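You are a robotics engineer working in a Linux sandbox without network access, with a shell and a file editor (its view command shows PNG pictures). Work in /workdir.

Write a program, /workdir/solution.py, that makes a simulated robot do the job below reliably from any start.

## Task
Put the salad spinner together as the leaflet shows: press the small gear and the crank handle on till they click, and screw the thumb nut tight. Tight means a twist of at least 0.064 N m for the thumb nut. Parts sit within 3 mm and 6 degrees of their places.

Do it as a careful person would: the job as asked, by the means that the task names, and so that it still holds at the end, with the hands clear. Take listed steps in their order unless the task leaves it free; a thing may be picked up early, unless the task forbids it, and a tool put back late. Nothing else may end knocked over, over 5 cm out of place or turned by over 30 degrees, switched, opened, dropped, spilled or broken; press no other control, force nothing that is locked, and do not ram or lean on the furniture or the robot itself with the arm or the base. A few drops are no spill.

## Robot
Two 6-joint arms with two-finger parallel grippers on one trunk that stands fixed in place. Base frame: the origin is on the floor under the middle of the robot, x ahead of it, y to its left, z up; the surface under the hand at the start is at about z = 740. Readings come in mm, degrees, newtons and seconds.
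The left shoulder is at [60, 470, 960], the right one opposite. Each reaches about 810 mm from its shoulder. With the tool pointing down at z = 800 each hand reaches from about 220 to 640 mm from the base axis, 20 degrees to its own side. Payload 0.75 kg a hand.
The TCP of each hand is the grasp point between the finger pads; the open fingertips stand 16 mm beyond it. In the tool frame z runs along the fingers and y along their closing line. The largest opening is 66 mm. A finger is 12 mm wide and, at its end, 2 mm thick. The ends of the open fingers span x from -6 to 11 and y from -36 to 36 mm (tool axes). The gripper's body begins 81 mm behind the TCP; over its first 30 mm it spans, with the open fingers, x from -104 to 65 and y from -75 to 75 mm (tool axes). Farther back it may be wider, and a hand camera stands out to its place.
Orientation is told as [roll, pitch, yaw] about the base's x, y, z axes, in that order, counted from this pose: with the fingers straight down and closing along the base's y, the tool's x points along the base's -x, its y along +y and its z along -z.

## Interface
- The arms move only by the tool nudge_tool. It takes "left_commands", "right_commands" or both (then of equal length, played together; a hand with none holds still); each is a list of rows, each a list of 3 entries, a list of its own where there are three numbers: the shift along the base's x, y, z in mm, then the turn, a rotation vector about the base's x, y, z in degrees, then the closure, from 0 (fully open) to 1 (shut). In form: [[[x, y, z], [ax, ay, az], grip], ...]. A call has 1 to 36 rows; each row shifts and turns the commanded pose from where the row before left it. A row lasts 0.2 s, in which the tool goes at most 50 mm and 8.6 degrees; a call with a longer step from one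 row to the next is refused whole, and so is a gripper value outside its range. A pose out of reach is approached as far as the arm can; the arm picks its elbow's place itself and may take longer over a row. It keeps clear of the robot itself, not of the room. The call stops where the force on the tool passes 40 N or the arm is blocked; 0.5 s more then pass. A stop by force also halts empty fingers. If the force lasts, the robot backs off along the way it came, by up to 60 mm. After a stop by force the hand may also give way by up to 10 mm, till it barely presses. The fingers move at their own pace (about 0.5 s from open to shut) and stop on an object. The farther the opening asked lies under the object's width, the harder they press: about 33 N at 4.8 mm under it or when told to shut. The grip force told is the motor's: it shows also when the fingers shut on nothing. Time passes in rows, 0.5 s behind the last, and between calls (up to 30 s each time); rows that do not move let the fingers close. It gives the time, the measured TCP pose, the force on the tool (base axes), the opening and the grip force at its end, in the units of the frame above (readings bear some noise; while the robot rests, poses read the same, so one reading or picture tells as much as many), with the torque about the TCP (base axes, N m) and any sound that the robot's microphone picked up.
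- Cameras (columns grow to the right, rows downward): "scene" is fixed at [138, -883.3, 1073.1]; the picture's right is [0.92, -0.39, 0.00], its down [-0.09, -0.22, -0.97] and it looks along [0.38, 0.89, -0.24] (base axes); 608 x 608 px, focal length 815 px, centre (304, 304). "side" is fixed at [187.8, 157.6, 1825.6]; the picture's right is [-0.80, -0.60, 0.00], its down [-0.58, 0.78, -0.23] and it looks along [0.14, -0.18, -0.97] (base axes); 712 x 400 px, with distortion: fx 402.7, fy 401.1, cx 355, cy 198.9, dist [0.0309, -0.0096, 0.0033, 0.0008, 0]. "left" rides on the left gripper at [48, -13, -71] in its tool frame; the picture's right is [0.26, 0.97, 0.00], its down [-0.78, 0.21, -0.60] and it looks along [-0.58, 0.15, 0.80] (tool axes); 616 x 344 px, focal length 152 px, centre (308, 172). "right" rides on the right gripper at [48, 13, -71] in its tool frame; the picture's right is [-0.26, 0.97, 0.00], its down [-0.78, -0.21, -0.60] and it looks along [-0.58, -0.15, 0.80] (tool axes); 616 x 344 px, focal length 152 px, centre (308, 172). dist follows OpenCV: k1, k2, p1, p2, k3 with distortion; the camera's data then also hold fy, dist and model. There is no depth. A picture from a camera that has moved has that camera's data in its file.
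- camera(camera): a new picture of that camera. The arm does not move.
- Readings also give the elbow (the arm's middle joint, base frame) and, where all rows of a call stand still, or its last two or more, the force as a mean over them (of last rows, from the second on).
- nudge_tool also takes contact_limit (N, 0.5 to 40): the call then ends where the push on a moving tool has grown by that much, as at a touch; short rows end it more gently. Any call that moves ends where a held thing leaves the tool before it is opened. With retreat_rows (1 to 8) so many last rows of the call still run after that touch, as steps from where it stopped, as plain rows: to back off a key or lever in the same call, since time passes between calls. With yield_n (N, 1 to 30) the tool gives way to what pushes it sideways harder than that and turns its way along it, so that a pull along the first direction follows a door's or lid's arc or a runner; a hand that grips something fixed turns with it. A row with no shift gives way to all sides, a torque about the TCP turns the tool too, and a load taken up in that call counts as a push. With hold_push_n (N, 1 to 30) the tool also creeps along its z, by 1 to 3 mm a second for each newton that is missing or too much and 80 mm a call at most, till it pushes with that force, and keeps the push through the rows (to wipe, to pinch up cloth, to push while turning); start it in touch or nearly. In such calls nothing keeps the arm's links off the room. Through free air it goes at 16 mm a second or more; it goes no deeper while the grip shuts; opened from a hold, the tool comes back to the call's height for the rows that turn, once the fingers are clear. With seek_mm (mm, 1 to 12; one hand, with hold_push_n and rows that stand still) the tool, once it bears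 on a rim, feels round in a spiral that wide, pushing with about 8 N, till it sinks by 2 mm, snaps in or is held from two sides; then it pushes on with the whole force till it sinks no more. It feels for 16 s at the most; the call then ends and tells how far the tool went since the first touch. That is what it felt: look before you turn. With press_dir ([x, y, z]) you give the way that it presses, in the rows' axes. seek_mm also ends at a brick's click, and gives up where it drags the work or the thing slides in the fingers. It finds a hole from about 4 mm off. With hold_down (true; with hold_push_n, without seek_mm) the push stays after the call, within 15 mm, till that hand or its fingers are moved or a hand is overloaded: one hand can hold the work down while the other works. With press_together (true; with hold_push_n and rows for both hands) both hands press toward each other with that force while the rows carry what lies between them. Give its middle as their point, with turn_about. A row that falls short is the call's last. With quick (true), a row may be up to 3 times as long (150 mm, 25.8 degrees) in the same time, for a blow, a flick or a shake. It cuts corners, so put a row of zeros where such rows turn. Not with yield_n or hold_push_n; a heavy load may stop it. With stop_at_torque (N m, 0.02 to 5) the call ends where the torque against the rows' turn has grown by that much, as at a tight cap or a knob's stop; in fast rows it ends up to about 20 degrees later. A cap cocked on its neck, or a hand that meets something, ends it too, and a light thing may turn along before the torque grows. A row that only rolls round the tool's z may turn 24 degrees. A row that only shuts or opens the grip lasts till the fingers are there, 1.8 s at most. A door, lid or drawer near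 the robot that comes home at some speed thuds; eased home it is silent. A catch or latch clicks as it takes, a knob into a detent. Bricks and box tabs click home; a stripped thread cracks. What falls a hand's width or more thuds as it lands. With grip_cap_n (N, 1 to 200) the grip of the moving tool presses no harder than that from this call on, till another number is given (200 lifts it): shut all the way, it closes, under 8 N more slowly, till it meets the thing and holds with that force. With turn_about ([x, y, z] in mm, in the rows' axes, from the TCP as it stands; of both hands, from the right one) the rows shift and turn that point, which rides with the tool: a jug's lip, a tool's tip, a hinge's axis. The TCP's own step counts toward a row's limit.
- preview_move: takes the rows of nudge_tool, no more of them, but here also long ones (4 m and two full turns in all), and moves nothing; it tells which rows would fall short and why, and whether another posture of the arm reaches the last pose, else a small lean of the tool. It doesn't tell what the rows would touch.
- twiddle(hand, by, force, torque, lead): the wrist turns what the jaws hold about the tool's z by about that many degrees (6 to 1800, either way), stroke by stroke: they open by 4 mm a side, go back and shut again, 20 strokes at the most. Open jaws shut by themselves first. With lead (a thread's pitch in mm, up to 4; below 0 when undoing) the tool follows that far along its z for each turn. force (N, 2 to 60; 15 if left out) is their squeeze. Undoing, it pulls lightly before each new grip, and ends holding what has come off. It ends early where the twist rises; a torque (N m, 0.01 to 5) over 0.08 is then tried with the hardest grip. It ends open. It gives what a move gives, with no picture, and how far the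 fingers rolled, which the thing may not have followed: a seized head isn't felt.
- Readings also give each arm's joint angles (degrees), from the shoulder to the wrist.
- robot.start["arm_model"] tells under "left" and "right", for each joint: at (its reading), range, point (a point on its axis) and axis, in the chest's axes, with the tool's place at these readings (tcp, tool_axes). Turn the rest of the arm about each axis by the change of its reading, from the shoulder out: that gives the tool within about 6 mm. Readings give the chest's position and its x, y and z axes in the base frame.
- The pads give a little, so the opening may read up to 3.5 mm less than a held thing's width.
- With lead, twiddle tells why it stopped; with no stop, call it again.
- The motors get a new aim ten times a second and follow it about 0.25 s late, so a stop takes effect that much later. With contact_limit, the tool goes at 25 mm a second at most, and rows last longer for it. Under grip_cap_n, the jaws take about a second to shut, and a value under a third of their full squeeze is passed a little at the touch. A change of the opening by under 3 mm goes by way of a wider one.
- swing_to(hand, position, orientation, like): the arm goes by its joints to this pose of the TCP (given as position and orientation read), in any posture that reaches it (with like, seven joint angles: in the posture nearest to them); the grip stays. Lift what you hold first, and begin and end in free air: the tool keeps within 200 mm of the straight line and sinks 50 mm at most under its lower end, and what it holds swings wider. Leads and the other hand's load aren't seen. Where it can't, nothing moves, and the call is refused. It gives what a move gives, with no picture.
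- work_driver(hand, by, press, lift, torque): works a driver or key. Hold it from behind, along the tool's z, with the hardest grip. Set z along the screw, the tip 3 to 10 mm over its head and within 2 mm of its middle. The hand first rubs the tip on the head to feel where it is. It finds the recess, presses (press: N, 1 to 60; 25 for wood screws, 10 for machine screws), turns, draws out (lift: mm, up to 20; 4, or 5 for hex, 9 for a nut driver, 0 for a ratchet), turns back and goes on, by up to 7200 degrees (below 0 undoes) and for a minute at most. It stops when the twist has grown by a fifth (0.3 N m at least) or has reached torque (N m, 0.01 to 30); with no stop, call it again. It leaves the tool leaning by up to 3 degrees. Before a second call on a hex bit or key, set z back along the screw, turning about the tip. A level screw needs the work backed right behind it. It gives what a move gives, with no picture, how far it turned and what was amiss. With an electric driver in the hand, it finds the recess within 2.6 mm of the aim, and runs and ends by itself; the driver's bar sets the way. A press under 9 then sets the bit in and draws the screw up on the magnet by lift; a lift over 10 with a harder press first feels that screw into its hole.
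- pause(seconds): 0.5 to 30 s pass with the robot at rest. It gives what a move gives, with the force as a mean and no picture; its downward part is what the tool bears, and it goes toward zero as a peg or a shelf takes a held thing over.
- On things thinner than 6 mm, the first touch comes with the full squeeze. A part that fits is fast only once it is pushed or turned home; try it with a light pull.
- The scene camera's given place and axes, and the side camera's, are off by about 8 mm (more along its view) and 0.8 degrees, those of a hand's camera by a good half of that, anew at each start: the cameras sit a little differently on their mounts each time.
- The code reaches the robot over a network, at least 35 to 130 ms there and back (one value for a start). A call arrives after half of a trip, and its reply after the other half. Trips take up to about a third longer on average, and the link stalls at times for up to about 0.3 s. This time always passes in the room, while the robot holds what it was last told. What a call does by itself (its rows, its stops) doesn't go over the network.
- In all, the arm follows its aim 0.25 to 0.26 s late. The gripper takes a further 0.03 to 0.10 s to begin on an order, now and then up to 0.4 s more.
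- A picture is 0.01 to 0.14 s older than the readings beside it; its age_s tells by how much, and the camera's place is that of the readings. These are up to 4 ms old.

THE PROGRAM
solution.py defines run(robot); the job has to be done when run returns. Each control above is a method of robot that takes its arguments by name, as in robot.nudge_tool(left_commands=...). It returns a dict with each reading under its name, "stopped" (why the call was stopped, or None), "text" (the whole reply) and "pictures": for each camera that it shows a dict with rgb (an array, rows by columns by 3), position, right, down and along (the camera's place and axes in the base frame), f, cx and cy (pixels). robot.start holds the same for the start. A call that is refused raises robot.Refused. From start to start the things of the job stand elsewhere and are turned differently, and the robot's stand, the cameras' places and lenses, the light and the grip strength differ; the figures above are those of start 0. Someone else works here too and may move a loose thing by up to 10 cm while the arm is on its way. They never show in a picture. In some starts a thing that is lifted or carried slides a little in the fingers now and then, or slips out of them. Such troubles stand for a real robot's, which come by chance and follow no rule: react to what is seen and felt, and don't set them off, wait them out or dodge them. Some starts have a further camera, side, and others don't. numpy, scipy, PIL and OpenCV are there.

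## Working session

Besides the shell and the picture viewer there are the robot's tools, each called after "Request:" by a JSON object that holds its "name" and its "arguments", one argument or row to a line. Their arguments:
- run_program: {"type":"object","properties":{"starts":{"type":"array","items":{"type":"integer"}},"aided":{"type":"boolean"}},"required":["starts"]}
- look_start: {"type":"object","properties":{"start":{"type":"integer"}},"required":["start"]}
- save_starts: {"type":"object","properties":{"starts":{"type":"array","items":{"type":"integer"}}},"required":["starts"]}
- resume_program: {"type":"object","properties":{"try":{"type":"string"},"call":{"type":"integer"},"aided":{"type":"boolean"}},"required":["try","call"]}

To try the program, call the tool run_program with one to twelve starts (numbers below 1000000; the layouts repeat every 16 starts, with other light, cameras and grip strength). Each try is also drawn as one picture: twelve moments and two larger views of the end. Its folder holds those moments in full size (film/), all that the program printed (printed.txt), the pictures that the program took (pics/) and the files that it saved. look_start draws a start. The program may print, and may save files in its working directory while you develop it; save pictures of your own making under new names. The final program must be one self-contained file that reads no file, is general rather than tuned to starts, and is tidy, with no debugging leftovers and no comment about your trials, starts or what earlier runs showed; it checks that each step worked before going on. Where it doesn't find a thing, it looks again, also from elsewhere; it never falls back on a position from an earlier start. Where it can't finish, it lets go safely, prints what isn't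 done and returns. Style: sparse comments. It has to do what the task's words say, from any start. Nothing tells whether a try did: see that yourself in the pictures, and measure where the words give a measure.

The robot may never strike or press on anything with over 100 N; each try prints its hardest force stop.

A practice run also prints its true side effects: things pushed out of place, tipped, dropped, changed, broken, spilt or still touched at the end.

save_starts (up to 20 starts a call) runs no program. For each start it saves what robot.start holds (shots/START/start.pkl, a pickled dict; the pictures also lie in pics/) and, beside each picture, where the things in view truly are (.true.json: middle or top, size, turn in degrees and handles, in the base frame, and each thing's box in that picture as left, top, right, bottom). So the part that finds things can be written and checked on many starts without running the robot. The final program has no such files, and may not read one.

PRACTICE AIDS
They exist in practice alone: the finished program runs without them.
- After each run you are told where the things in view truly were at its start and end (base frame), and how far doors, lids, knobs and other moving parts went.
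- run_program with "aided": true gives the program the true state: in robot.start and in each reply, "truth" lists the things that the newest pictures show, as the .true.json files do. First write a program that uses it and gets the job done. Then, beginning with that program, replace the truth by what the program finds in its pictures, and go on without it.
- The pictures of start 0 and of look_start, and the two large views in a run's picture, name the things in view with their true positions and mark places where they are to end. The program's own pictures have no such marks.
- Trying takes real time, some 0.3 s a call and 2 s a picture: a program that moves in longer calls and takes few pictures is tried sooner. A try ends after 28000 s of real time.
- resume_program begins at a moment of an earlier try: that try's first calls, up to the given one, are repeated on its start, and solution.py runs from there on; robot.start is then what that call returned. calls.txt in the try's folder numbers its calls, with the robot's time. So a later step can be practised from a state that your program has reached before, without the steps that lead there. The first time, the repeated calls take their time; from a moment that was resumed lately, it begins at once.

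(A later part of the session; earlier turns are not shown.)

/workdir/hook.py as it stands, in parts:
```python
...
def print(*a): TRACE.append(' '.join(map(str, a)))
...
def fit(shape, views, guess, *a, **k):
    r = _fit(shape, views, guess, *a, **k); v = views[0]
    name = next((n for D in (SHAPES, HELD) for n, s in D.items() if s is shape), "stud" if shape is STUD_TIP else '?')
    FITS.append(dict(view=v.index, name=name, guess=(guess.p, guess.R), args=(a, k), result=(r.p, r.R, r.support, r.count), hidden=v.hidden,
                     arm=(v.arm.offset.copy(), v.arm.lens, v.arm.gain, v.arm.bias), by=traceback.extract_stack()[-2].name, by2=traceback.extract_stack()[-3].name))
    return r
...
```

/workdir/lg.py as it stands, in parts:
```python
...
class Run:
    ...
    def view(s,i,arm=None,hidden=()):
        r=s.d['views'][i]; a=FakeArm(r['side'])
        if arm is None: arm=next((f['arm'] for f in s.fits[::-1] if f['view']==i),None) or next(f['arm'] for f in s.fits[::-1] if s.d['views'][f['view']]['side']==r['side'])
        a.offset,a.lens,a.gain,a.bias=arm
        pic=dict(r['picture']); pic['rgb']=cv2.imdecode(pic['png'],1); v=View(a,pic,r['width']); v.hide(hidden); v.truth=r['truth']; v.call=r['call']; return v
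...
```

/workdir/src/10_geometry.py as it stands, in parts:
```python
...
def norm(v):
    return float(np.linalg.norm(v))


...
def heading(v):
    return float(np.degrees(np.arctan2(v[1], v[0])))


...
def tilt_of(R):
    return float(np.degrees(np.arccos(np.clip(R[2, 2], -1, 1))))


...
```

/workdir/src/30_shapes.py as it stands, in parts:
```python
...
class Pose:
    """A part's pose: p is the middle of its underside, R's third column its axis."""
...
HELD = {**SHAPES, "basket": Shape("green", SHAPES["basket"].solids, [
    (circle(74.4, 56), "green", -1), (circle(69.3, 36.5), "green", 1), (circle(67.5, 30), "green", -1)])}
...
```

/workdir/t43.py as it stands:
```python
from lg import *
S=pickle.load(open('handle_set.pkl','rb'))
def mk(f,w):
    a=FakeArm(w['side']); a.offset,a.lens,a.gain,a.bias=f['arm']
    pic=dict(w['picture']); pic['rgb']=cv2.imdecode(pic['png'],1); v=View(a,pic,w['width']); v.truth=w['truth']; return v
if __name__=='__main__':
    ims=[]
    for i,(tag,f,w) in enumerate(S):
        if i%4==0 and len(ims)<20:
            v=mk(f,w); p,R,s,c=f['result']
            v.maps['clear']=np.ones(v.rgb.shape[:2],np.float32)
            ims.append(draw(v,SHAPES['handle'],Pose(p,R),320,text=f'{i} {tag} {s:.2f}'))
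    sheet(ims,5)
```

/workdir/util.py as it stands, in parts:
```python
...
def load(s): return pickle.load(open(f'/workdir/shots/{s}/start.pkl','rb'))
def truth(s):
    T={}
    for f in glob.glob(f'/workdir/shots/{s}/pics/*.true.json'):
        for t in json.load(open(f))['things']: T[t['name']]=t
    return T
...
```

```bash
cd /workdir && cat > t45.py <<'EOF'
from t43 import *
res=pickle.load(open('/tmp/res44.pkl','rb'))
for i,(tag,f,w) in enumerate(S):
    if res['K'][i]: print(i,tag,'T',res['K'][i][4],' | '.join('%.1f,%.1f,%.1f t%.1f s%.2f dz%.1f'%(*r[:4],r[5],r[6]) for v in ('K','UK','UKG0.4') for r in [res[v][i]]))
EOF
python3 t45.py
```

```text
0 030_start27 T 0 6.2,0.3,26.3 t0.2 s0.82 dz2.5 | 6.1,0.3,26.5 t0.2 s0.77 dz2.3 | 6.1,0.3,26.5 t0.2 s0.93 dz2.3
1 030_start27 T 0 6.3,0.4,25.9 t0.1 s0.97 dz2.7 | 6.2,0.4,26.2 t0.5 s0.83 dz2.4 | 6.2,0.4,26.2 t0.6 s0.90 dz2.4
2 031_start17 T 14 4.4,5.5,30.3 t15.5 s0.71 dz5.6 | 1.5,4.9,39.1 t15.4 s0.44 dz-3.2 | 1.3,5.1,39.9 t15.2 s0.51 dz-4.0
3 031_start17 T 14 4.6,5.7,28.8 t15.1 s1.00 dz6.2 | 4.5,5.7,29.0 t15.0 s0.68 dz5.9 | 4.4,5.7,29.4 t15.0 s0.91 dz5.6
4 031_start17 T 1 0.8,0.3,27.4 t0.5 s0.53 dz1.1 | 1.0,0.4,27.0 t0.4 s0.47 dz1.4 | 0.4,-0.0,28.5 t0.6 s0.78 dz-0.0
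5 031_start17 T 0 1.2,0.3,26.4 t0.2 s0.61 dz2.3 | 0.8,0.2,27.5 t0.3 s0.50 dz1.2 | 0.7,0.1,28.0 t0.4 s0.76 dz0.7
6 031_start19 T 1 4.5,0.3,25.6 t0.2 s0.95 dz2.3 | 4.3,0.2,26.1 t0.5 s0.81 dz1.9 | 4.2,0.2,26.5 t0.6 s0.91 dz1.5
7 031_start19 T 2 4.6,0.3,25.0 t0.7 s0.78 dz3.4 | 3.9,0.2,26.6 t1.3 s0.81 dz1.9 | 3.8,0.2,26.8 t1.3 s0.91 dz1.6
8 031_start19 T 1 4.6,0.3,25.4 t0.6 s1.00 dz3.5 | 4.3,0.2,26.0 t1.0 s0.92 dz2.9 | 4.3,0.2,26.0 t1.0 s0.92 dz2.9
9 031_start19 T 1 2.7,0.5,26.2 t0.2 s0.92 dz3.6 | 2.5,0.4,26.7 t0.3 s0.77 dz3.1 | 2.4,0.3,26.8 t0.4 s0.81 dz3.0
10 031_start19 T 2 2.9,0.5,25.5 t0.5 s0.95 dz4.1 | 2.2,0.4,26.8 t1.3 s0.78 dz2.7 | 2.1,0.4,27.1 t1.3 s0.93 dz2.4
11 031_start22 T 0 2.8,0.4,26.0 t0.0 s0.88 dz2.7 | 2.4,0.3,27.0 t0.2 s0.72 dz1.7 | 2.5,0.3,26.7 t0.3 s0.83 dz1.9
12 031_start22 T 0 2.9,0.3,25.9 t0.2 s0.79 dz3.4 | 2.6,0.3,26.5 t0.5 s0.74 dz2.8 | 2.5,0.3,26.5 t0.2 s0.87 dz2.8
13 031_start28 T 0 2.7,0.4,26.5 t0.2 s0.84 dz-0.7 | 2.5,0.3,27.0 t0.5 s0.72 dz-1.2 | 2.8,0.5,26.2 t0.5 s0.94 dz-0.5
14 031_start28 T 0 2.9,0.4,26.1 t0.1 s1.00 dz-0.5 | 2.7,0.3,26.6 t0.4 s0.84 dz-1.0 | 2.7,0.3,26.6 t0.5 s0.86 dz-1.0
15 032_start16 T 1 4.2,0.2,25.5 t0.2 s0.95 dz2.6 | 4.1,0.2,25.8 t0.1 s0.84 dz2.3 | 4.1,0.2,25.8 t0.1 s0.95 dz2.3
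16 032_start16 T 0 3.3,0.3,25.9 t0.1 s0.88 dz2.5 | 3.2,0.2,26.3 t0.4 s0.82 dz2.1 | 3.1,0.1,26.6 t0.6 s0.88 dz1.7
17 032_start16 T 0 3.4,0.3,26.0 t0.1 s0.88 dz2.2 | 3.2,0.2,26.5 t0.5 s0.87 dz1.6 | 3.1,0.2,26.7 t0.5 s0.90 dz1.5
18 032_start25 T 1 2.8,0.2,27.2 t0.2 s0.53 dz1.9 | 3.1,0.3,26.1 t0.2 s0.50 dz2.9 | 3.2,0.2,25.9 t0.4 s0.87 dz3.2
19 032_start25 T 6 3.1,0.2,25.6 t0.5 s0.48 dz4.7 | 3.0,0.3,25.9 t0.3 s0.33 dz4.4 | 3.3,0.2,25.3 t0.5 s0.68 dz5.0
20 032_start25 T 6 2.9,0.4,26.1 t0.1 s0.41 dz4.1 | 2.6,0.7,26.2 t1.3 s0.48 dz4.0 | 2.9,0.7,25.6 t1.5 s0.72 dz4.6
21 032_start29 T 1 0.4,0.3,25.6 t0.2 s0.76 dz3.9 | -0.5,0.2,27.4 t0.6 s0.51 dz2.1 | -3.1,-0.3,33.0 t0.2 s0.67 dz-3.5
22 032_start29 T 2 0.5,0.4,24.8 t0.9 s0.94 dz4.5 | -0.1,0.3,25.6 t1.7 s0.73 dz3.6 | -0.1,0.3,25.7 t1.7 s0.89 dz3.5
23 033_start20 T 1 4.1,0.6,25.5 t0.2 s0.76 dz3.8 | 4.0,0.5,25.8 t0.4 s0.69 dz3.4 | 4.0,0.5,25.7 t0.4 s0.86 dz3.5
24 033_start20 T 3 4.0,0.6,24.9 t4.8 s0.92 dz5.5 | 4.0,0.3,26.8 t1.0 s0.76 dz3.7 | 3.7,0.5,25.8 t4.5 s0.95 dz4.7
25 033_start21 T 1 1.4,0.3,24.0 t0.6 s0.94 dz2.9 | 0.8,0.1,25.3 t1.1 s0.86 dz1.7 | 0.9,0.1,25.2 t1.2 s0.92 dz1.8
26 033_start21 T 0 1.5,0.1,24.3 t0.3 s0.94 dz2.2 | 0.9,-0.1,25.6 t0.3 s0.83 dz0.9 | 1.0,0.1,24.3 t1.3 s0.92 dz2.2
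27 033_start24 T 1 4.2,0.6,25.7 t0.2 s0.72 dz2.1 | 4.2,0.5,25.9 t0.6 s0.64 dz1.8 | 4.2,0.6,25.7 t0.4 s0.85 dz2.0
28 033_start24 T 4 3.9,0.4,27.6 t0.1 s0.73 dz0.9 | 4.3,0.3,26.6 t1.2 s0.72 dz1.9 | 4.2,0.4,26.5 t1.8 s0.85 dz2.0
29 033_start26 T 1 2.3,0.6,25.7 t0.2 s1.00 dz3.1 | 2.1,0.5,26.4 t0.7 s0.78 dz2.4 | 2.1,0.5,26.4 t0.7 s0.79 dz2.4
30 033_start26 T 1 2.6,0.6,25.9 t0.2 s0.90 dz3.4 | 2.1,0.4,27.2 t0.5 s0.78 dz2.2 | 2.1,0.4,27.0 t0.5 s0.79 dz2.3
31 033_start26 T 0 2.7,0.5,25.8 t0.3 s0.82 dz2.8 | 2.4,0.4,26.6 t0.8 s0.72 dz2.0 | 2.3,0.5,26.7 t0.5 s0.80 dz2.0
32 033_start30 T 1 3.1,0.2,25.4 t0.3 s0.95 dz4.4 | 2.9,0.1,26.2 t0.9 s0.95 dz3.7 | 2.9,0.1,26.2 t0.9 s0.98 dz3.7
33 033_start30 T 0 3.2,0.2,25.4 t0.1 s0.86 dz3.7 | 2.9,0.1,26.2 t0.8 s0.90 dz2.9 | 2.9,0.1,26.2 t0.7 s0.98 dz2.9
34 033_start31 T 0 2.0,0.4,25.3 t0.2 s0.67 dz2.4 | 1.4,0.1,26.9 t0.5 s0.73 dz0.8 | 1.6,0.2,26.2 t0.6 s0.85 dz1.5
35 033_start31 T 3 1.6,0.1,27.1 t0.0 s0.82 dz0.7 | 1.7,0.1,27.0 t0.4 s0.71 dz0.8 | 1.2,0.1,27.8 t0.5 s0.83 dz0.1
36 033_start34 T 0 3.7,0.4,25.5 t0.3 s0.62 dz2.3 | 3.4,0.4,26.0 t0.4 s0.63 dz1.8 | 3.5,0.4,25.7 t0.5 s0.87 dz2.1
37 033_start34 T 3 3.4,0.2,26.9 t0.2 s0.71 dz1.2 | 3.6,0.2,26.3 t0.8 s0.73 dz1.7 | 3.6,0.2,26.3 t0.9 s0.79 dz1.8
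38 034_start33 T 1 3.4,0.4,25.5 t0.3 s0.94 dz3.8 | 3.1,0.3,26.2 t0.5 s0.81 dz3.2 | 3.2,0.3,26.0 t0.5 s0.87 dz3.3
39 034_start33 T 0 3.4,0.3,25.8 t0.1 s0.91 dz3.3 | 3.1,0.3,26.6 t0.4 s0.78 dz2.6 | 3.2,0.3,26.4 t0.3 s0.85 dz2.8
40 034_start33 T 4 5.0,0.4,24.5 t0.6 s0.73 dz5.4 | 4.5,0.2,26.4 t3.6 s0.71 dz3.5 | 4.1,0.5,25.6 t1.1 s0.87 dz4.2
41 034_start35 T 0 3.4,0.5,26.4 t0.1 s0.88 dz1.8 | 3.2,0.4,27.1 t0.2 s0.75 dz1.2 | 3.2,0.3,27.1 t0.3 s0.88 dz1.2
42 034_start35 T 1 3.5,0.4,26.4 t0.2 s0.94 dz2.1 | 3.3,0.4,26.9 t0.3 s0.81 dz1.6 | 3.2,0.3,27.1 t0.4 s0.91 dz1.4
43 034_start36 T 1 2.0,0.4,27.2 t0.2 s0.90 dz4.8 | 1.7,0.3,27.9 t0.7 s0.77 dz4.1 | 1.7,0.3,27.9 t0.6 s0.80 dz4.1
44 034_start36 T 1 2.0,0.4,27.4 t0.1 s0.98 dz4.1 | 1.7,0.3,28.1 t0.5 s0.81 dz3.3 | 1.7,0.3,28.1 t0.4 s0.86 dz3.4
45 034_start36 T 4 3.3,0.6,26.3 t0.3 s0.57 dz5.7 | 2.7,0.8,27.2 t0.9 s0.51 dz4.8 | 2.9,0.6,27.3 t1.5 s0.72 dz4.7
46 034_start37 T 1 4.1,0.3,25.3 t0.3 s0.66 dz3.1 | 3.5,0.2,27.0 t0.8 s0.74 dz1.4 | 3.8,0.2,26.2 t1.1 s0.92 dz2.2
47 034_start37 T 1 4.1,0.1,25.8 t0.1 s0.82 dz2.8 | 4.0,0.1,26.2 t0.3 s0.82 dz2.4 | 3.9,0.1,26.2 t0.2 s0.92 dz2.4
48 034_start39 T 0 3.6,0.2,26.0 t0.2 s0.86 dz1.6 | 3.5,0.2,26.1 t0.4 s0.70 dz1.5 | 3.6,0.2,25.9 t0.5 s0.93 dz1.7
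49 034_start39 T 6 3.7,0.5,24.9 t3.6 s0.78 dz4.9 | 3.2,0.3,25.6 t4.4 s0.68 dz4.2 | 3.3,0.3,25.5 t4.5 s0.89 dz4.4
50 034_start39 T 4 3.9,0.3,24.0 t0.5 s0.70 dz5.6 | 3.3,0.3,25.0 t1.6 s0.67 dz4.6 | 3.1,0.2,25.3 t1.8 s0.82 dz4.2
51 034_start40 T 0 4.2,0.2,25.9 t0.5 s0.70 dz0.4 | 4.1,0.2,26.4 t0.6 s0.65 dz-0.1 | 4.0,0.2,26.5 t0.5 s0.81 dz-0.2
52 034_start40 T 4 4.1,0.1,27.3 t0.1 s0.77 dz-0.1 | 4.1,0.0,27.1 t0.9 s0.79 dz0.1 | 4.0,0.1,27.2 t1.1 s0.89 dz0.0
53 034_start41 T 1 3.7,0.2,26.2 t0.2 s0.65 dz3.4 | 3.6,0.2,26.7 t0.6 s0.57 dz3.0 | 3.5,0.1,26.8 t0.9 s0.82 dz2.8
54 034_start41 T 3 3.9,0.5,25.1 t0.7 s0.84 dz4.5 | 3.1,0.3,27.1 t2.0 s0.77 dz2.5 | 3.0,0.3,27.1 t2.0 s0.89 dz2.5
55 034_start41 T 12 6.9,0.5,25.3 t9.5 s0.88 dz6.2 | 2.0,0.1,27.6 t0.2 s0.56 dz3.7 | 1.8,0.1,27.9 t0.2 s0.69 dz3.5
56 034_start42 T 1 1.7,0.5,25.6 t0.3 s1.00 dz3.0 | 1.5,0.4,26.1 t0.4 s0.83 dz2.5 | 1.5,0.4,26.0 t0.3 s0.87 dz2.6
57 034_start42 T 0 3.1,0.4,26.3 t0.2 s0.91 dz2.9 | 2.9,0.3,26.9 t0.6 s0.76 dz2.3 | 2.9,0.3,26.8 t0.5 s0.83 dz2.4
58 034_start42 T 0 3.1,0.4,26.3 t0.1 s0.94 dz2.6 | 2.8,0.3,27.0 t0.4 s0.78 dz1.8 | 2.8,0.3,26.9 t0.3 s0.86 dz2.0
59 034_start43 T 1 4.8,0.2,26.1 t0.3 s0.74 dz2.0 | 4.7,0.2,26.4 t0.2 s0.67 dz1.7 | 4.6,0.2,26.6 t0.1 s0.92 dz1.5
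60 034_start43 T 2 4.9,0.4,25.1 t0.7 s0.98 dz3.7 | 4.7,0.2,25.6 t1.2 s0.84 dz3.1 | 4.6,0.2,25.9 t1.4 s0.86 dz2.9
61 034_start56 T 0 2.4,0.4,25.2 t0.3 s0.69 dz1.6 | 2.2,0.3,25.8 t0.5 s0.65 dz1.0 | 2.2,0.3,25.7 t0.5 s0.89 dz1.1
62 034_start56 T 1 2.4,0.3,25.3 t0.1 s0.76 dz2.0 | 2.3,0.3,25.6 t0.3 s0.68 dz1.6 | 2.1,0.3,25.9 t0.1 s0.84 dz1.3
63 034_start58 T 7 2.9,-0.8,26.9 t0.2 s0.68 dz5.7 | 2.1,0.2,28.4 t0.2 s0.53 dz4.2 | 2.2,0.3,28.3 t0.2 s0.62 dz4.3
64 034_start58 T 0 2.7,0.4,25.9 t0.5 s0.94 dz2.7 | 2.5,0.4,26.2 t0.4 s0.80 dz2.3 | 2.6,0.5,26.0 t0.4 s0.89 dz2.5
65 034_start58 T 0 2.6,0.4,26.1 t0.3 s0.78 dz2.9 | 2.3,0.3,26.9 t0.5 s0.73 dz2.1 | 2.3,0.4,26.8 t0.3 s0.90 dz2.2
66 034_start58 T 4 4.2,0.7,24.4 t0.6 s0.52 dz4.8 | 2.9,0.6,26.0 t0.5 s0.54 dz3.2 | 4.0,0.9,24.9 t1.7 s0.89 dz4.3
68 036_start44 T 1 2.7,0.3,26.6 t0.1 s0.79 dz0.7 | 2.5,0.2,27.1 t0.4 s0.70 dz0.3 | 2.5,0.3,27.0 t0.4 s0.78 dz0.3
69 036_start44 T 0 2.8,0.4,26.2 t0.2 s0.80 dz0.4 | 2.5,0.3,26.9 t0.8 s0.72 dz-0.3 | 2.4,0.3,27.0 t0.7 s0.80 dz-0.4
70 036_start48 T 0 3.6,0.3,26.0 t0.1 s1.00 dz2.6 | 3.5,0.3,26.2 t0.3 s0.90 dz2.4 | 3.5,0.3,26.2 t0.3 s0.96 dz2.4
72 036_start48 T 0 4.4,0.4,26.1 t0.2 s0.68 dz2.2 | 4.3,0.4,26.3 t0.3 s0.70 dz1.9 | 4.3,0.5,26.1 t0.2 s0.88 dz2.1
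73 036_start48 T 3 4.8,0.5,24.7 t0.6 s0.73 dz4.6 | 4.1,0.4,26.2 t1.3 s0.66 dz3.1 | 3.9,0.5,26.2 t1.1 s0.85 dz3.1
```

```bash
cd /workdir && cat > t46.py <<'EOF'
from lg import *
def tool_yaw(R): return heading(R[:, 1]) - 90
SMALL = ("gear", "wheel", "nut", "handle")
for d in sorted(glob.glob('runs/03[1-4]*')):
    r=Run.__new__(Run); r.dir=d+'/'; r.d=pickle.load(open(r.dir+'log.pkl','rb')); r.fits=r.d['fits']; r.log=r.d['log']
    prev=None
    for f in r.fits:
        if f['by']=='detect' or f['by2']=='detect' or f['by']=='<genexpr>': 
            pass
        if f['by']!='measure_held': continue
        name=f['name']; v=r.view(f['view'],f['arm']); p,R,s,c=f['result']; t=v.truth[name]
        h=(v.R.T@(p-v.p),v.R.T@R)
        if prev and prev[0]==name and v.call-prev[2]<16:
            g=Pose(v.p+v.R@prev[1][0],v.R@prev[1][1])
            k=fit(HELD[name],[v],g,*f['args'][0])
            if norm(k.p-p)>2.0: print(d[5:],name,v.call,'slide',h[0],'s%.2f dz%.1f t%.0f'%(s,p[2]-t['foot_top_z'][0],tilt_of(R)),'keep',v.R.T@(k.p-v.p),'s%.2f dz%.1f t%.0f'%(k.support,k.p[2]-t['foot_top_z'][0],tilt_of(k.R)),'T',t['tilt'], 'KEEP' if k.support*1.15>s else 'slide')
        prev=(name,h,v.call)
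EOF
OMP_NUM_THREADS=1 python3 t46.py
```

```text
031_start17 handle 406 slide [ 1.96  0.07 29.81] s0.56 dz5.2 t6 keep [-2.2  -0.21 45.56] s0.21 dz-10.5 t6 T 14 slide
032_start25 handle 376 slide [-0.47 -0.56 35.73] s0.38 dz-5.8 t0 keep [ 1.71 -0.14 29.67] s0.40 dz0.5 t0 T 6 KEEP
032_start25 handle 383 slide [ 0.41 -0.32 33.1 ] s0.36 dz-3.1 t0 keep [-0.73 -0.41 36.03] s0.36 dz-6.2 t0 T 6 KEEP
033_start20 handle 366 slide [ 4.14  0.69 24.72] s0.94 dz5.7 t5 keep [ 3.82  0.25 27.18] s0.79 dz3.3 t0 T 3 slide
034_start36 handle 413 slide [ 8.1   0.79 25.77] s0.58 dz6.2 t15 keep [ 3.2   0.7  26.23] s0.56 dz5.8 t0 T 4 KEEP
034_start41 handle 389 slide [ 7.71  0.81 21.26] s0.83 dz10.3 t3 keep [ 4.83  0.68 23.54] s0.43 dz7.9 t1 T 12 slide
034_start43 disc 108 slide [ 2.89  0.07 33.29] s1.00 dz-0.3 t0 keep [ 2.6   0.01 26.45] s0.00 dz6.5 t0 T 0 slide
034_start43 lid 143 slide [ 1.17 -0.08 27.62] s0.73 dz2.7 t1 keep [ 6.79  0.86 20.28] s0.40 dz10.2 t2 T 1 slide
034_start58 gear 232 slide [-2.66  0.27 29.41] s0.22 dz-10.5 t0 keep [ 1.31 -0.06 27.07] s0.14 dz-8.9 t0 T 1 slide
034_start58 handle 435 slide [ 8.15  0.61 24.91] s0.54 dz4.2 t15 keep [ 4.35  0.96 23.83] s0.55 dz5.4 t0 T 4 KEEP
```

```bash
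cd /workdir && for n in basket disc lid gear wheel nut handle; do echo -n "$n: "; cat runs/03[0-46]*/trace.txt runs/03[0-3]*/printed.txt 2>/dev/null | grep " pick: $n" | grep -o ' w[0-9.]* ' | tr -d ' w' | sort -n | tr '\n' ' '; echo; done; python3 - <<'EOF'
import glob,json,pickle
for s in range(16):
    try: d=json.load(open(glob.glob(f'/workdir/shots/{s}/pics/*scene*.true.json')[0]))
    except Exception as e: print(s,e); continue
    L=d if isinstance(d,list) else d.get('things',d)
    print(s,[(t['name'].split()[-1],t['centre'][:2],t.get('yaw')) for t in L if t['name'].split()[-1] in('lid','wheel','bowl')])
EOF
```

```text
basket: 23.5 23.6 23.6 23.6 23.6 23.6 23.6 23.7 23.7 23.7 23.7 23.7 23.7 23.8 23.8 23.8 23.8 23.8 23.8 23.9 23.9 23.9 23.9 23.9 23.9 23.9 23.9 23.9 24.0 24.0 24.0 24.0 24.0 24.1 24.2 24.3 24.5 24.5 
disc: 10.3 10.4 10.4 10.5 10.5 10.5 10.5 10.6 10.6 10.6 10.7 10.7 10.7 10.7 10.7 10.7 10.8 10.8 10.8 10.8 10.8 10.8 10.8 10.9 10.9 10.9 10.9 10.9 10.9 10.9 10.9 10.9 11.0 11.0 11.0 
lid: 28.3 28.9 28.9 29.0 29.0 29.0 29.0 29.1 29.1 29.1 29.1 29.1 29.2 29.2 29.2 29.2 29.2 29.2 29.2 29.3 29.3 29.3 29.3 29.3 29.4 29.4 29.4 29.4 29.4 29.5 29.5 30.2 
gear: 30.3 30.3 30.4 30.4 30.5 30.5 30.5 30.5 30.5 30.6 30.6 30.6 30.6 30.6 30.6 30.6 30.7 30.7 30.8 30.8 30.8 30.8 30.8 30.8 30.9 30.9 30.9 31.0 31.1 31.1 31.1 31.2 31.2 31.3 31.3 31.3 31.4 31.4 31.4 31.4 31.4 31.5 31.5 31.5 31.5 31.5 31.5 31.6 31.6 31.6 31.6 31.6 31.6 31.7 31.7 34.2 
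wheel: 20.3 20.5 20.5 20.5 20.6 20.7 20.7 20.7 20.7 20.8 20.8 20.8 20.8 20.8 20.9 20.9 20.9 20.9 21.0 21.0 21.0 21.0 21.0 21.0 21.0 21.0 21.1 21.1 21.1 21.2 21.7 
nut: 25.5 25.5 25.6 25.6 25.7 25.8 25.8 25.8 25.8 25.8 25.9 25.9 25.9 25.9 25.9 25.9 26.0 26.0 26.0 26.1 26.1 26.1 26.1 26.1 26.2 26.2 26.2 26.2 26.3 26.3 26.3 26.3 26.4 26.4 26.4 26.4 26.5 26.5 26.6 26.6 26.6 26.6 26.7 
handle: 21.5 21.6 21.8 22.0 22.0 22.0 22.0 22.0 22.0 22.0 22.1 22.1 22.1 22.1 22.1 22.1 22.1 22.2 22.2 22.2 22.2 22.2 22.2 22.2 22.2 22.2 22.2 22.2 22.3 22.3 22.3 22.3 22.3 22.3 22.3 22.4 22.4 22.4 22.5 22.5 22.7 
0 [('bowl', [516.0, -26.0], 6.0), ('lid', [497.0, -257.0], -91.0), ('wheel', [304.0, -365.0], 93.0)]
1 [('bowl', [465.0, 35.0], -90.0), ('lid', [502.0, -210.0], -90.0), ('wheel', [320.0, -308.0], 27.0)]
2 [('bowl', [555.0, 84.0], -99.0), ('lid', [552.0, -160.0], -90.0), ('wheel', [388.0, -316.0], -17.0)]
3 [('bowl', [445.0, 73.0], -105.0), ('lid', [552.0, -160.0], -90.0), ('wheel', [377.0, -290.0], 84.0)]
4 [('bowl', [420.0, -29.0], 83.0), ('lid', [552.0, -310.0], -90.0), ('wheel', [372.0, -429.0], 149.0)]
5 [('bowl', [515.0, -15.0], -90.0), ('lid', [552.0, -260.0], -90.0), ('wheel', [382.0, -359.0], -7.0)]
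6 [('bowl', [438.0, 41.0], -95.0), ('lid', [612.0, -194.0], -179.0), ('wheel', [548.0, -439.0], 70.0)]
7 [('bowl', [519.0, 132.0], -84.0), ('lid', [553.0, -98.0], -92.0), ('wheel', [390.0, -200.0], 84.0)]
8 [('bowl', [522.0, -18.0], -84.0), ('lid', [540.0, -242.0], -86.0), ('wheel', [370.0, -371.0], -131.0)]
9 [('bowl', [465.0, 35.0], -90.0), ('lid', [516.0, -257.0], 138.0), ('wheel', [313.0, -335.0], 134.0)]
10 [('bowl', [533.0, 48.0], -77.0), ('lid', [552.0, -210.0], -90.0), ('wheel', [381.0, -310.0], 57.0)]
11 [('bowl', [343.0, -57.0], -102.0), ('lid', [501.0, -305.0], -93.0), ('wheel', [324.0, -265.0], -66.0)]
12 [('bowl', [576.0, -24.0], 75.0), ('lid', [572.0, -279.0], 64.0), ('wheel', [395.0, -375.0], -90.0)]
13 [('bowl', [514.0, 110.0], 91.0), ('lid', [502.0, -110.0], -90.0), ('wheel', [367.0, -273.0], -96.0)]
14 [('bowl', [486.0, 50.0], -173.0), ('lid', [606.0, -231.0], -85.0), ('wheel', [445.0, -325.0], -90.0)]
15 [('bowl', [512.0, 53.0], 179.0), ('lid', [491.0, -214.0], -87.0), ('wheel', [332.0, -299.0], -51.0)]
```

```bash
cd /workdir && grep -H " pick: lid" runs/03[0-4]*/trace.txt runs/03[0-3]*/printed.txt 2>/dev/null | sed 's/runs.//; s/.trace.txt//; s/.printed.txt//' | cut -c1-150 | sort -t t -k3 | uniq; cat t39.py | head -50
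```

```text
032_start16: 202 pick: lid (493.4,-252.6,742.9 y-90 t0.3 s0.90/164) r lean2 q6 -64 str486 w29.1 held 3.1,0.0,26.0 T(499,-256 z764 y-91 t0)
031_start17: 160 pick: lid (504.0,-216.6,743.2 y-90 t0.6 s0.89/169) r lean1 q6 -58 str511 w29.1 held 1.5,-0.0,25.9 T(501,-210 z769 y-90 t0)
031_start19: 156 pick: lid (556.3,-165.3,743.4 y-91 t0.5 s0.89/159) r lean17 q6 -69 str554 w28.9 held 7.7,-0.0,27.8 T(554,-159 z766 y-91 t0)
032_start20: 159 pick: lid (532.8,-406.0,743.2 y-87 t0.6 s0.91/184) r lean0 q6 -88 str480 w29.5 held 3.3,-0.0,25.5 T(531,-403 z767 y-86 t0)
033_start20: 160 pick: lid (521.0,-362.2,743.3 y-88 t0.7 s0.93/184) r lean0 q6 -80 str476 w29.2 held 0.7,-0.0,25.9 T(522,-359 z767 y-89 t0)
033_start21: 178 pick: lid (563.5,-261.0,742.1 y-89 t0.6 s0.90/167) r lean9 q6 -73 str536 w29.1 held 6.8,0.0,27.7 T(553,-260 z765 y-90 t1)
031_start22: 165 pick: lid (614.0,-191.6,743.0 y157 t0.8 s0.90/161) r lean16 q6 48 str579 w28.3 held 9.1,-0.0,26.6 T(612,-192 z764 y-179 t1)
033_start24: 179 pick: lid (536.3,-237.6,743.1 y-86 t0.7 s0.87/149) r lean11 q6 -81 str519 w29.3 held 5.8,-0.0,26.3 T(538,-242 z767 y-86 t0)
032_start25: 158 pick: lid (512.5,-264.1,743.0 y137 t0.3 s0.91/166) r lean10 q6 81 str487 w29.4 held 4.5,-0.0,27.6 T(514,-257 z768 y138 t0)
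033_start26: 181 pick: lid (564.7,-205.4,743.2 y-90 t0.5 s0.90/156) r lean12 q6 -73 str555 w30.2 held 5.9,-0.0,26.7 T(554,-207 z744 y-89 t0)
033_start26: 197 pick: lid (565.8,-202.2,742.1 y-89 t0.5 s0.89/160) r lean12 q6 -73 str558 w29.0 held 6.2,0.0,27.3 T(554,-206 z769 y-89 t0)
030_start27: 134 pick: lid (499.7,-309.9,743.1 y-93 t0.6 s0.94/196) r lean0 q6 -65 str472 w29.3 held 2.3,-0.0,25.2 T(501,-304 z769 y-93 t0)
031_start28: 155 pick: lid (571.6,-276.9,743.4 y65 t0.1 s0.91/199) r lean2 q6 136 str552 w29.2 held 2.7,-0.0,25.7 T(573,-279 z769 y65 t0)
030_start28: 263 pick: lid (579.8,-273.1,743.4 y65 t1.1 s0.91/190) r lean4 q6 135 str563 w29.5 held 2.1,-0.0,30.7 T(575,-274 z751 y65 t1)
032_start29: 160 pick: lid (498.7,-111.8,743.0 y-91 t0.7 s0.89/168) r lean17 q6 -64 str532 w29.2 held 8.1,0.0,27.2 T(502,-110 z766 y-90 t0)
033_start30: 156 pick: lid (604.2,-239.4,743.3 y-84 t0.5 s0.87/153) r lean9 q6 -77 str586 w29.3 held 5.9,0.0,27.1 T(607,-230 z766 y-85 t0)
033_start31: 157 pick: lid (499.0,-210.6,743.6 y-85 t0.5 s0.93/205) r lean0 q6 -64 str513 w29.2 held 2.6,0.0,27.1 T(491,-213 z768 y-87 t0)
034_start33: 161 pick: lid (502.0,-211.5,743.6 y-89 t0.5 s0.93/205) r lean2 q6 -59 str513 w29.4 held 2.7,-0.0,26.5 T(502,-209 z766 y-90 t0)
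033_start34: 185 pick: lid (555.5,-162.3,742.9 y-91 t0.3 s0.89/165) r lean10 q6 -64 str568 w29.0 held 5.2,0.0,27.2 T(553,-160 z766 y-90 t0)
034_start35: 185 pick: lid (555.5,-161.4,742.2 y-90 t0.7 s0.90/167) r lean17 q6 -70 str555 w29.1 held 7.0,-0.0,27.4 T(554,-161 z767 y-90 t0)
034_start36: 164 pick: lid (552.4,-314.4,743.0 y-90 t0.6 s0.91/174) r lean0 q6 -75 str519 w29.0 held 2.1,0.0,26.6 T(555,-310 z768 y-90 t0)
034_start37: 176 pick: lid (564.5,-263.4,743.2 y-89 t0.5 s0.88/158) r lean9 q6 -73 str536 w29.1 held 5.7,0.0,26.4 T(554,-260 z768 y-90 t0)
034_start39: 161 pick: lid (550.0,-102.6,743.1 y-92 t0.6 s0.85/139) r lean24 q6 -71 str565 w29.2 held 9.9,0.0,26.1 T(555,-98 z767 y-91 t0)
034_start40: 165 pick: lid (531.3,-232.0,742.5 y-85 t0.3 s0.90/156) r lean9 q6 -79 str519 w29.4 held 5.7,-0.0,26.8 T(540,-242 z769 y-86 t0)
034_start41: 155 pick: lid (510.3,-262.1,742.4 y118 t0.4 s1.00/182) r lean9 q6 99 str498 w28.9 held 4.4,-0.0,26.8 T(517,-256 z768 y138 t0)
034_start42: 196 pick: lid (564.7,-203.5,743.1 y-89 t0.5 s0.90/174) r lean7 q6 -70 str563 w29.3 held 4.5,0.0,26.9 T(552,-210 z768 y-90 t0)
034_start43: 135 pick: lid (498.4,-310.7,743.4 y-93 t0.8 s0.92/182) r lean0 q6 -64 str471 w29.2 held 2.8,0.0,25.6 T(504,-304 z769 y-93 t0)
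034_start56: 186 pick: lid (532.8,-231.8,743.1 y-86 t0.4 s0.88/153) r lean12 q6 -82 str517 w29.3 held 5.6,-0.0,26.9 T(539,-243 z768 y-86 t0)
034_start58: 187 pick: lid (565.4,-205.4,742.9 y-89 t0.3 s0.91/163) r lean11 q6 -72 str556 w29.2 held 5.7,-0.0,26.8 T(553,-209 z768 y-90 t0)
# planner check on true layouts
from dev import *
exec(open('src/40_arm.py').read()+open('src/50_job.py').read())
class Rb: start={}
for s in range(16):
    T=truth(s); j=Job(Rb)
    for n,t in T.items():
        w=n.split()[-1]
        if w in FACES:
            p=flat(t['centre'],t['foot_top_z'][0]); j.parts[w]=Pose(p-9.9*toward(t['yaw'])*(w=='wheel'),spin(t['yaw']))
    t=Table.__new__(Table); t.cells=np.dstack([*(np.indices(t.SIZE)*t.STEP+t.CORNER[:,None,None]),np.zeros(t.SIZE)]); t.tray=np.zeros(t.SIZE,np.uint8)
    trays=[x for n,x in T.items() if 'tray' in n and 'size' in x]
    if s==3: trays.append(dict(centre=[495,360],size=[300,340],yaw=-90))
    for x in trays:
        l=(t.cells-flat(x['centre']))@spin(x['yaw']); t.tray|=((abs(l[...,0])<150)&(abs(l[...,1])<170)).astype(np.uint8)
    t.margin=sum(cv2.distanceTransform(m,cv2.DIST_L2,5) for m in (t.tray,1-t.tray))*4; t.front=min(p.p[0]-FACES[n][0] for n,p in j.parts.items()); j.table=t
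    j.take=lambda side:j.arms[side]
    j.spot=j.choose_spot(); j.parts['bowl'].p=j.spot
    for n in ('basket','disc'): seat=SEATS[n]; j.parts[n]=Pose(j.parts[seat.parent].at(seat.x,seat.home))
    def no(n): raise Failed('x')
    j.search=no; out=''
    for yaw in range(-180,180,15):
        j.parts['lid'].R=spin(yaw)
        try: arm,lean,need=j.choose_arm('lid',j.entry('lid')); c=j.plan_grasp(arm,'lid',lean)[0]; out+=f'{need:3.0f}'+('!' if c-need>15 else ' ')
        except Failed: out+='  X '
    print(f'{s:2d} d{norm(flat(j.parts["lid"].p-shoulder("right"))):.0f} s{norm(flat(j.spot-shoulder("right"))):.0f}',out)
```

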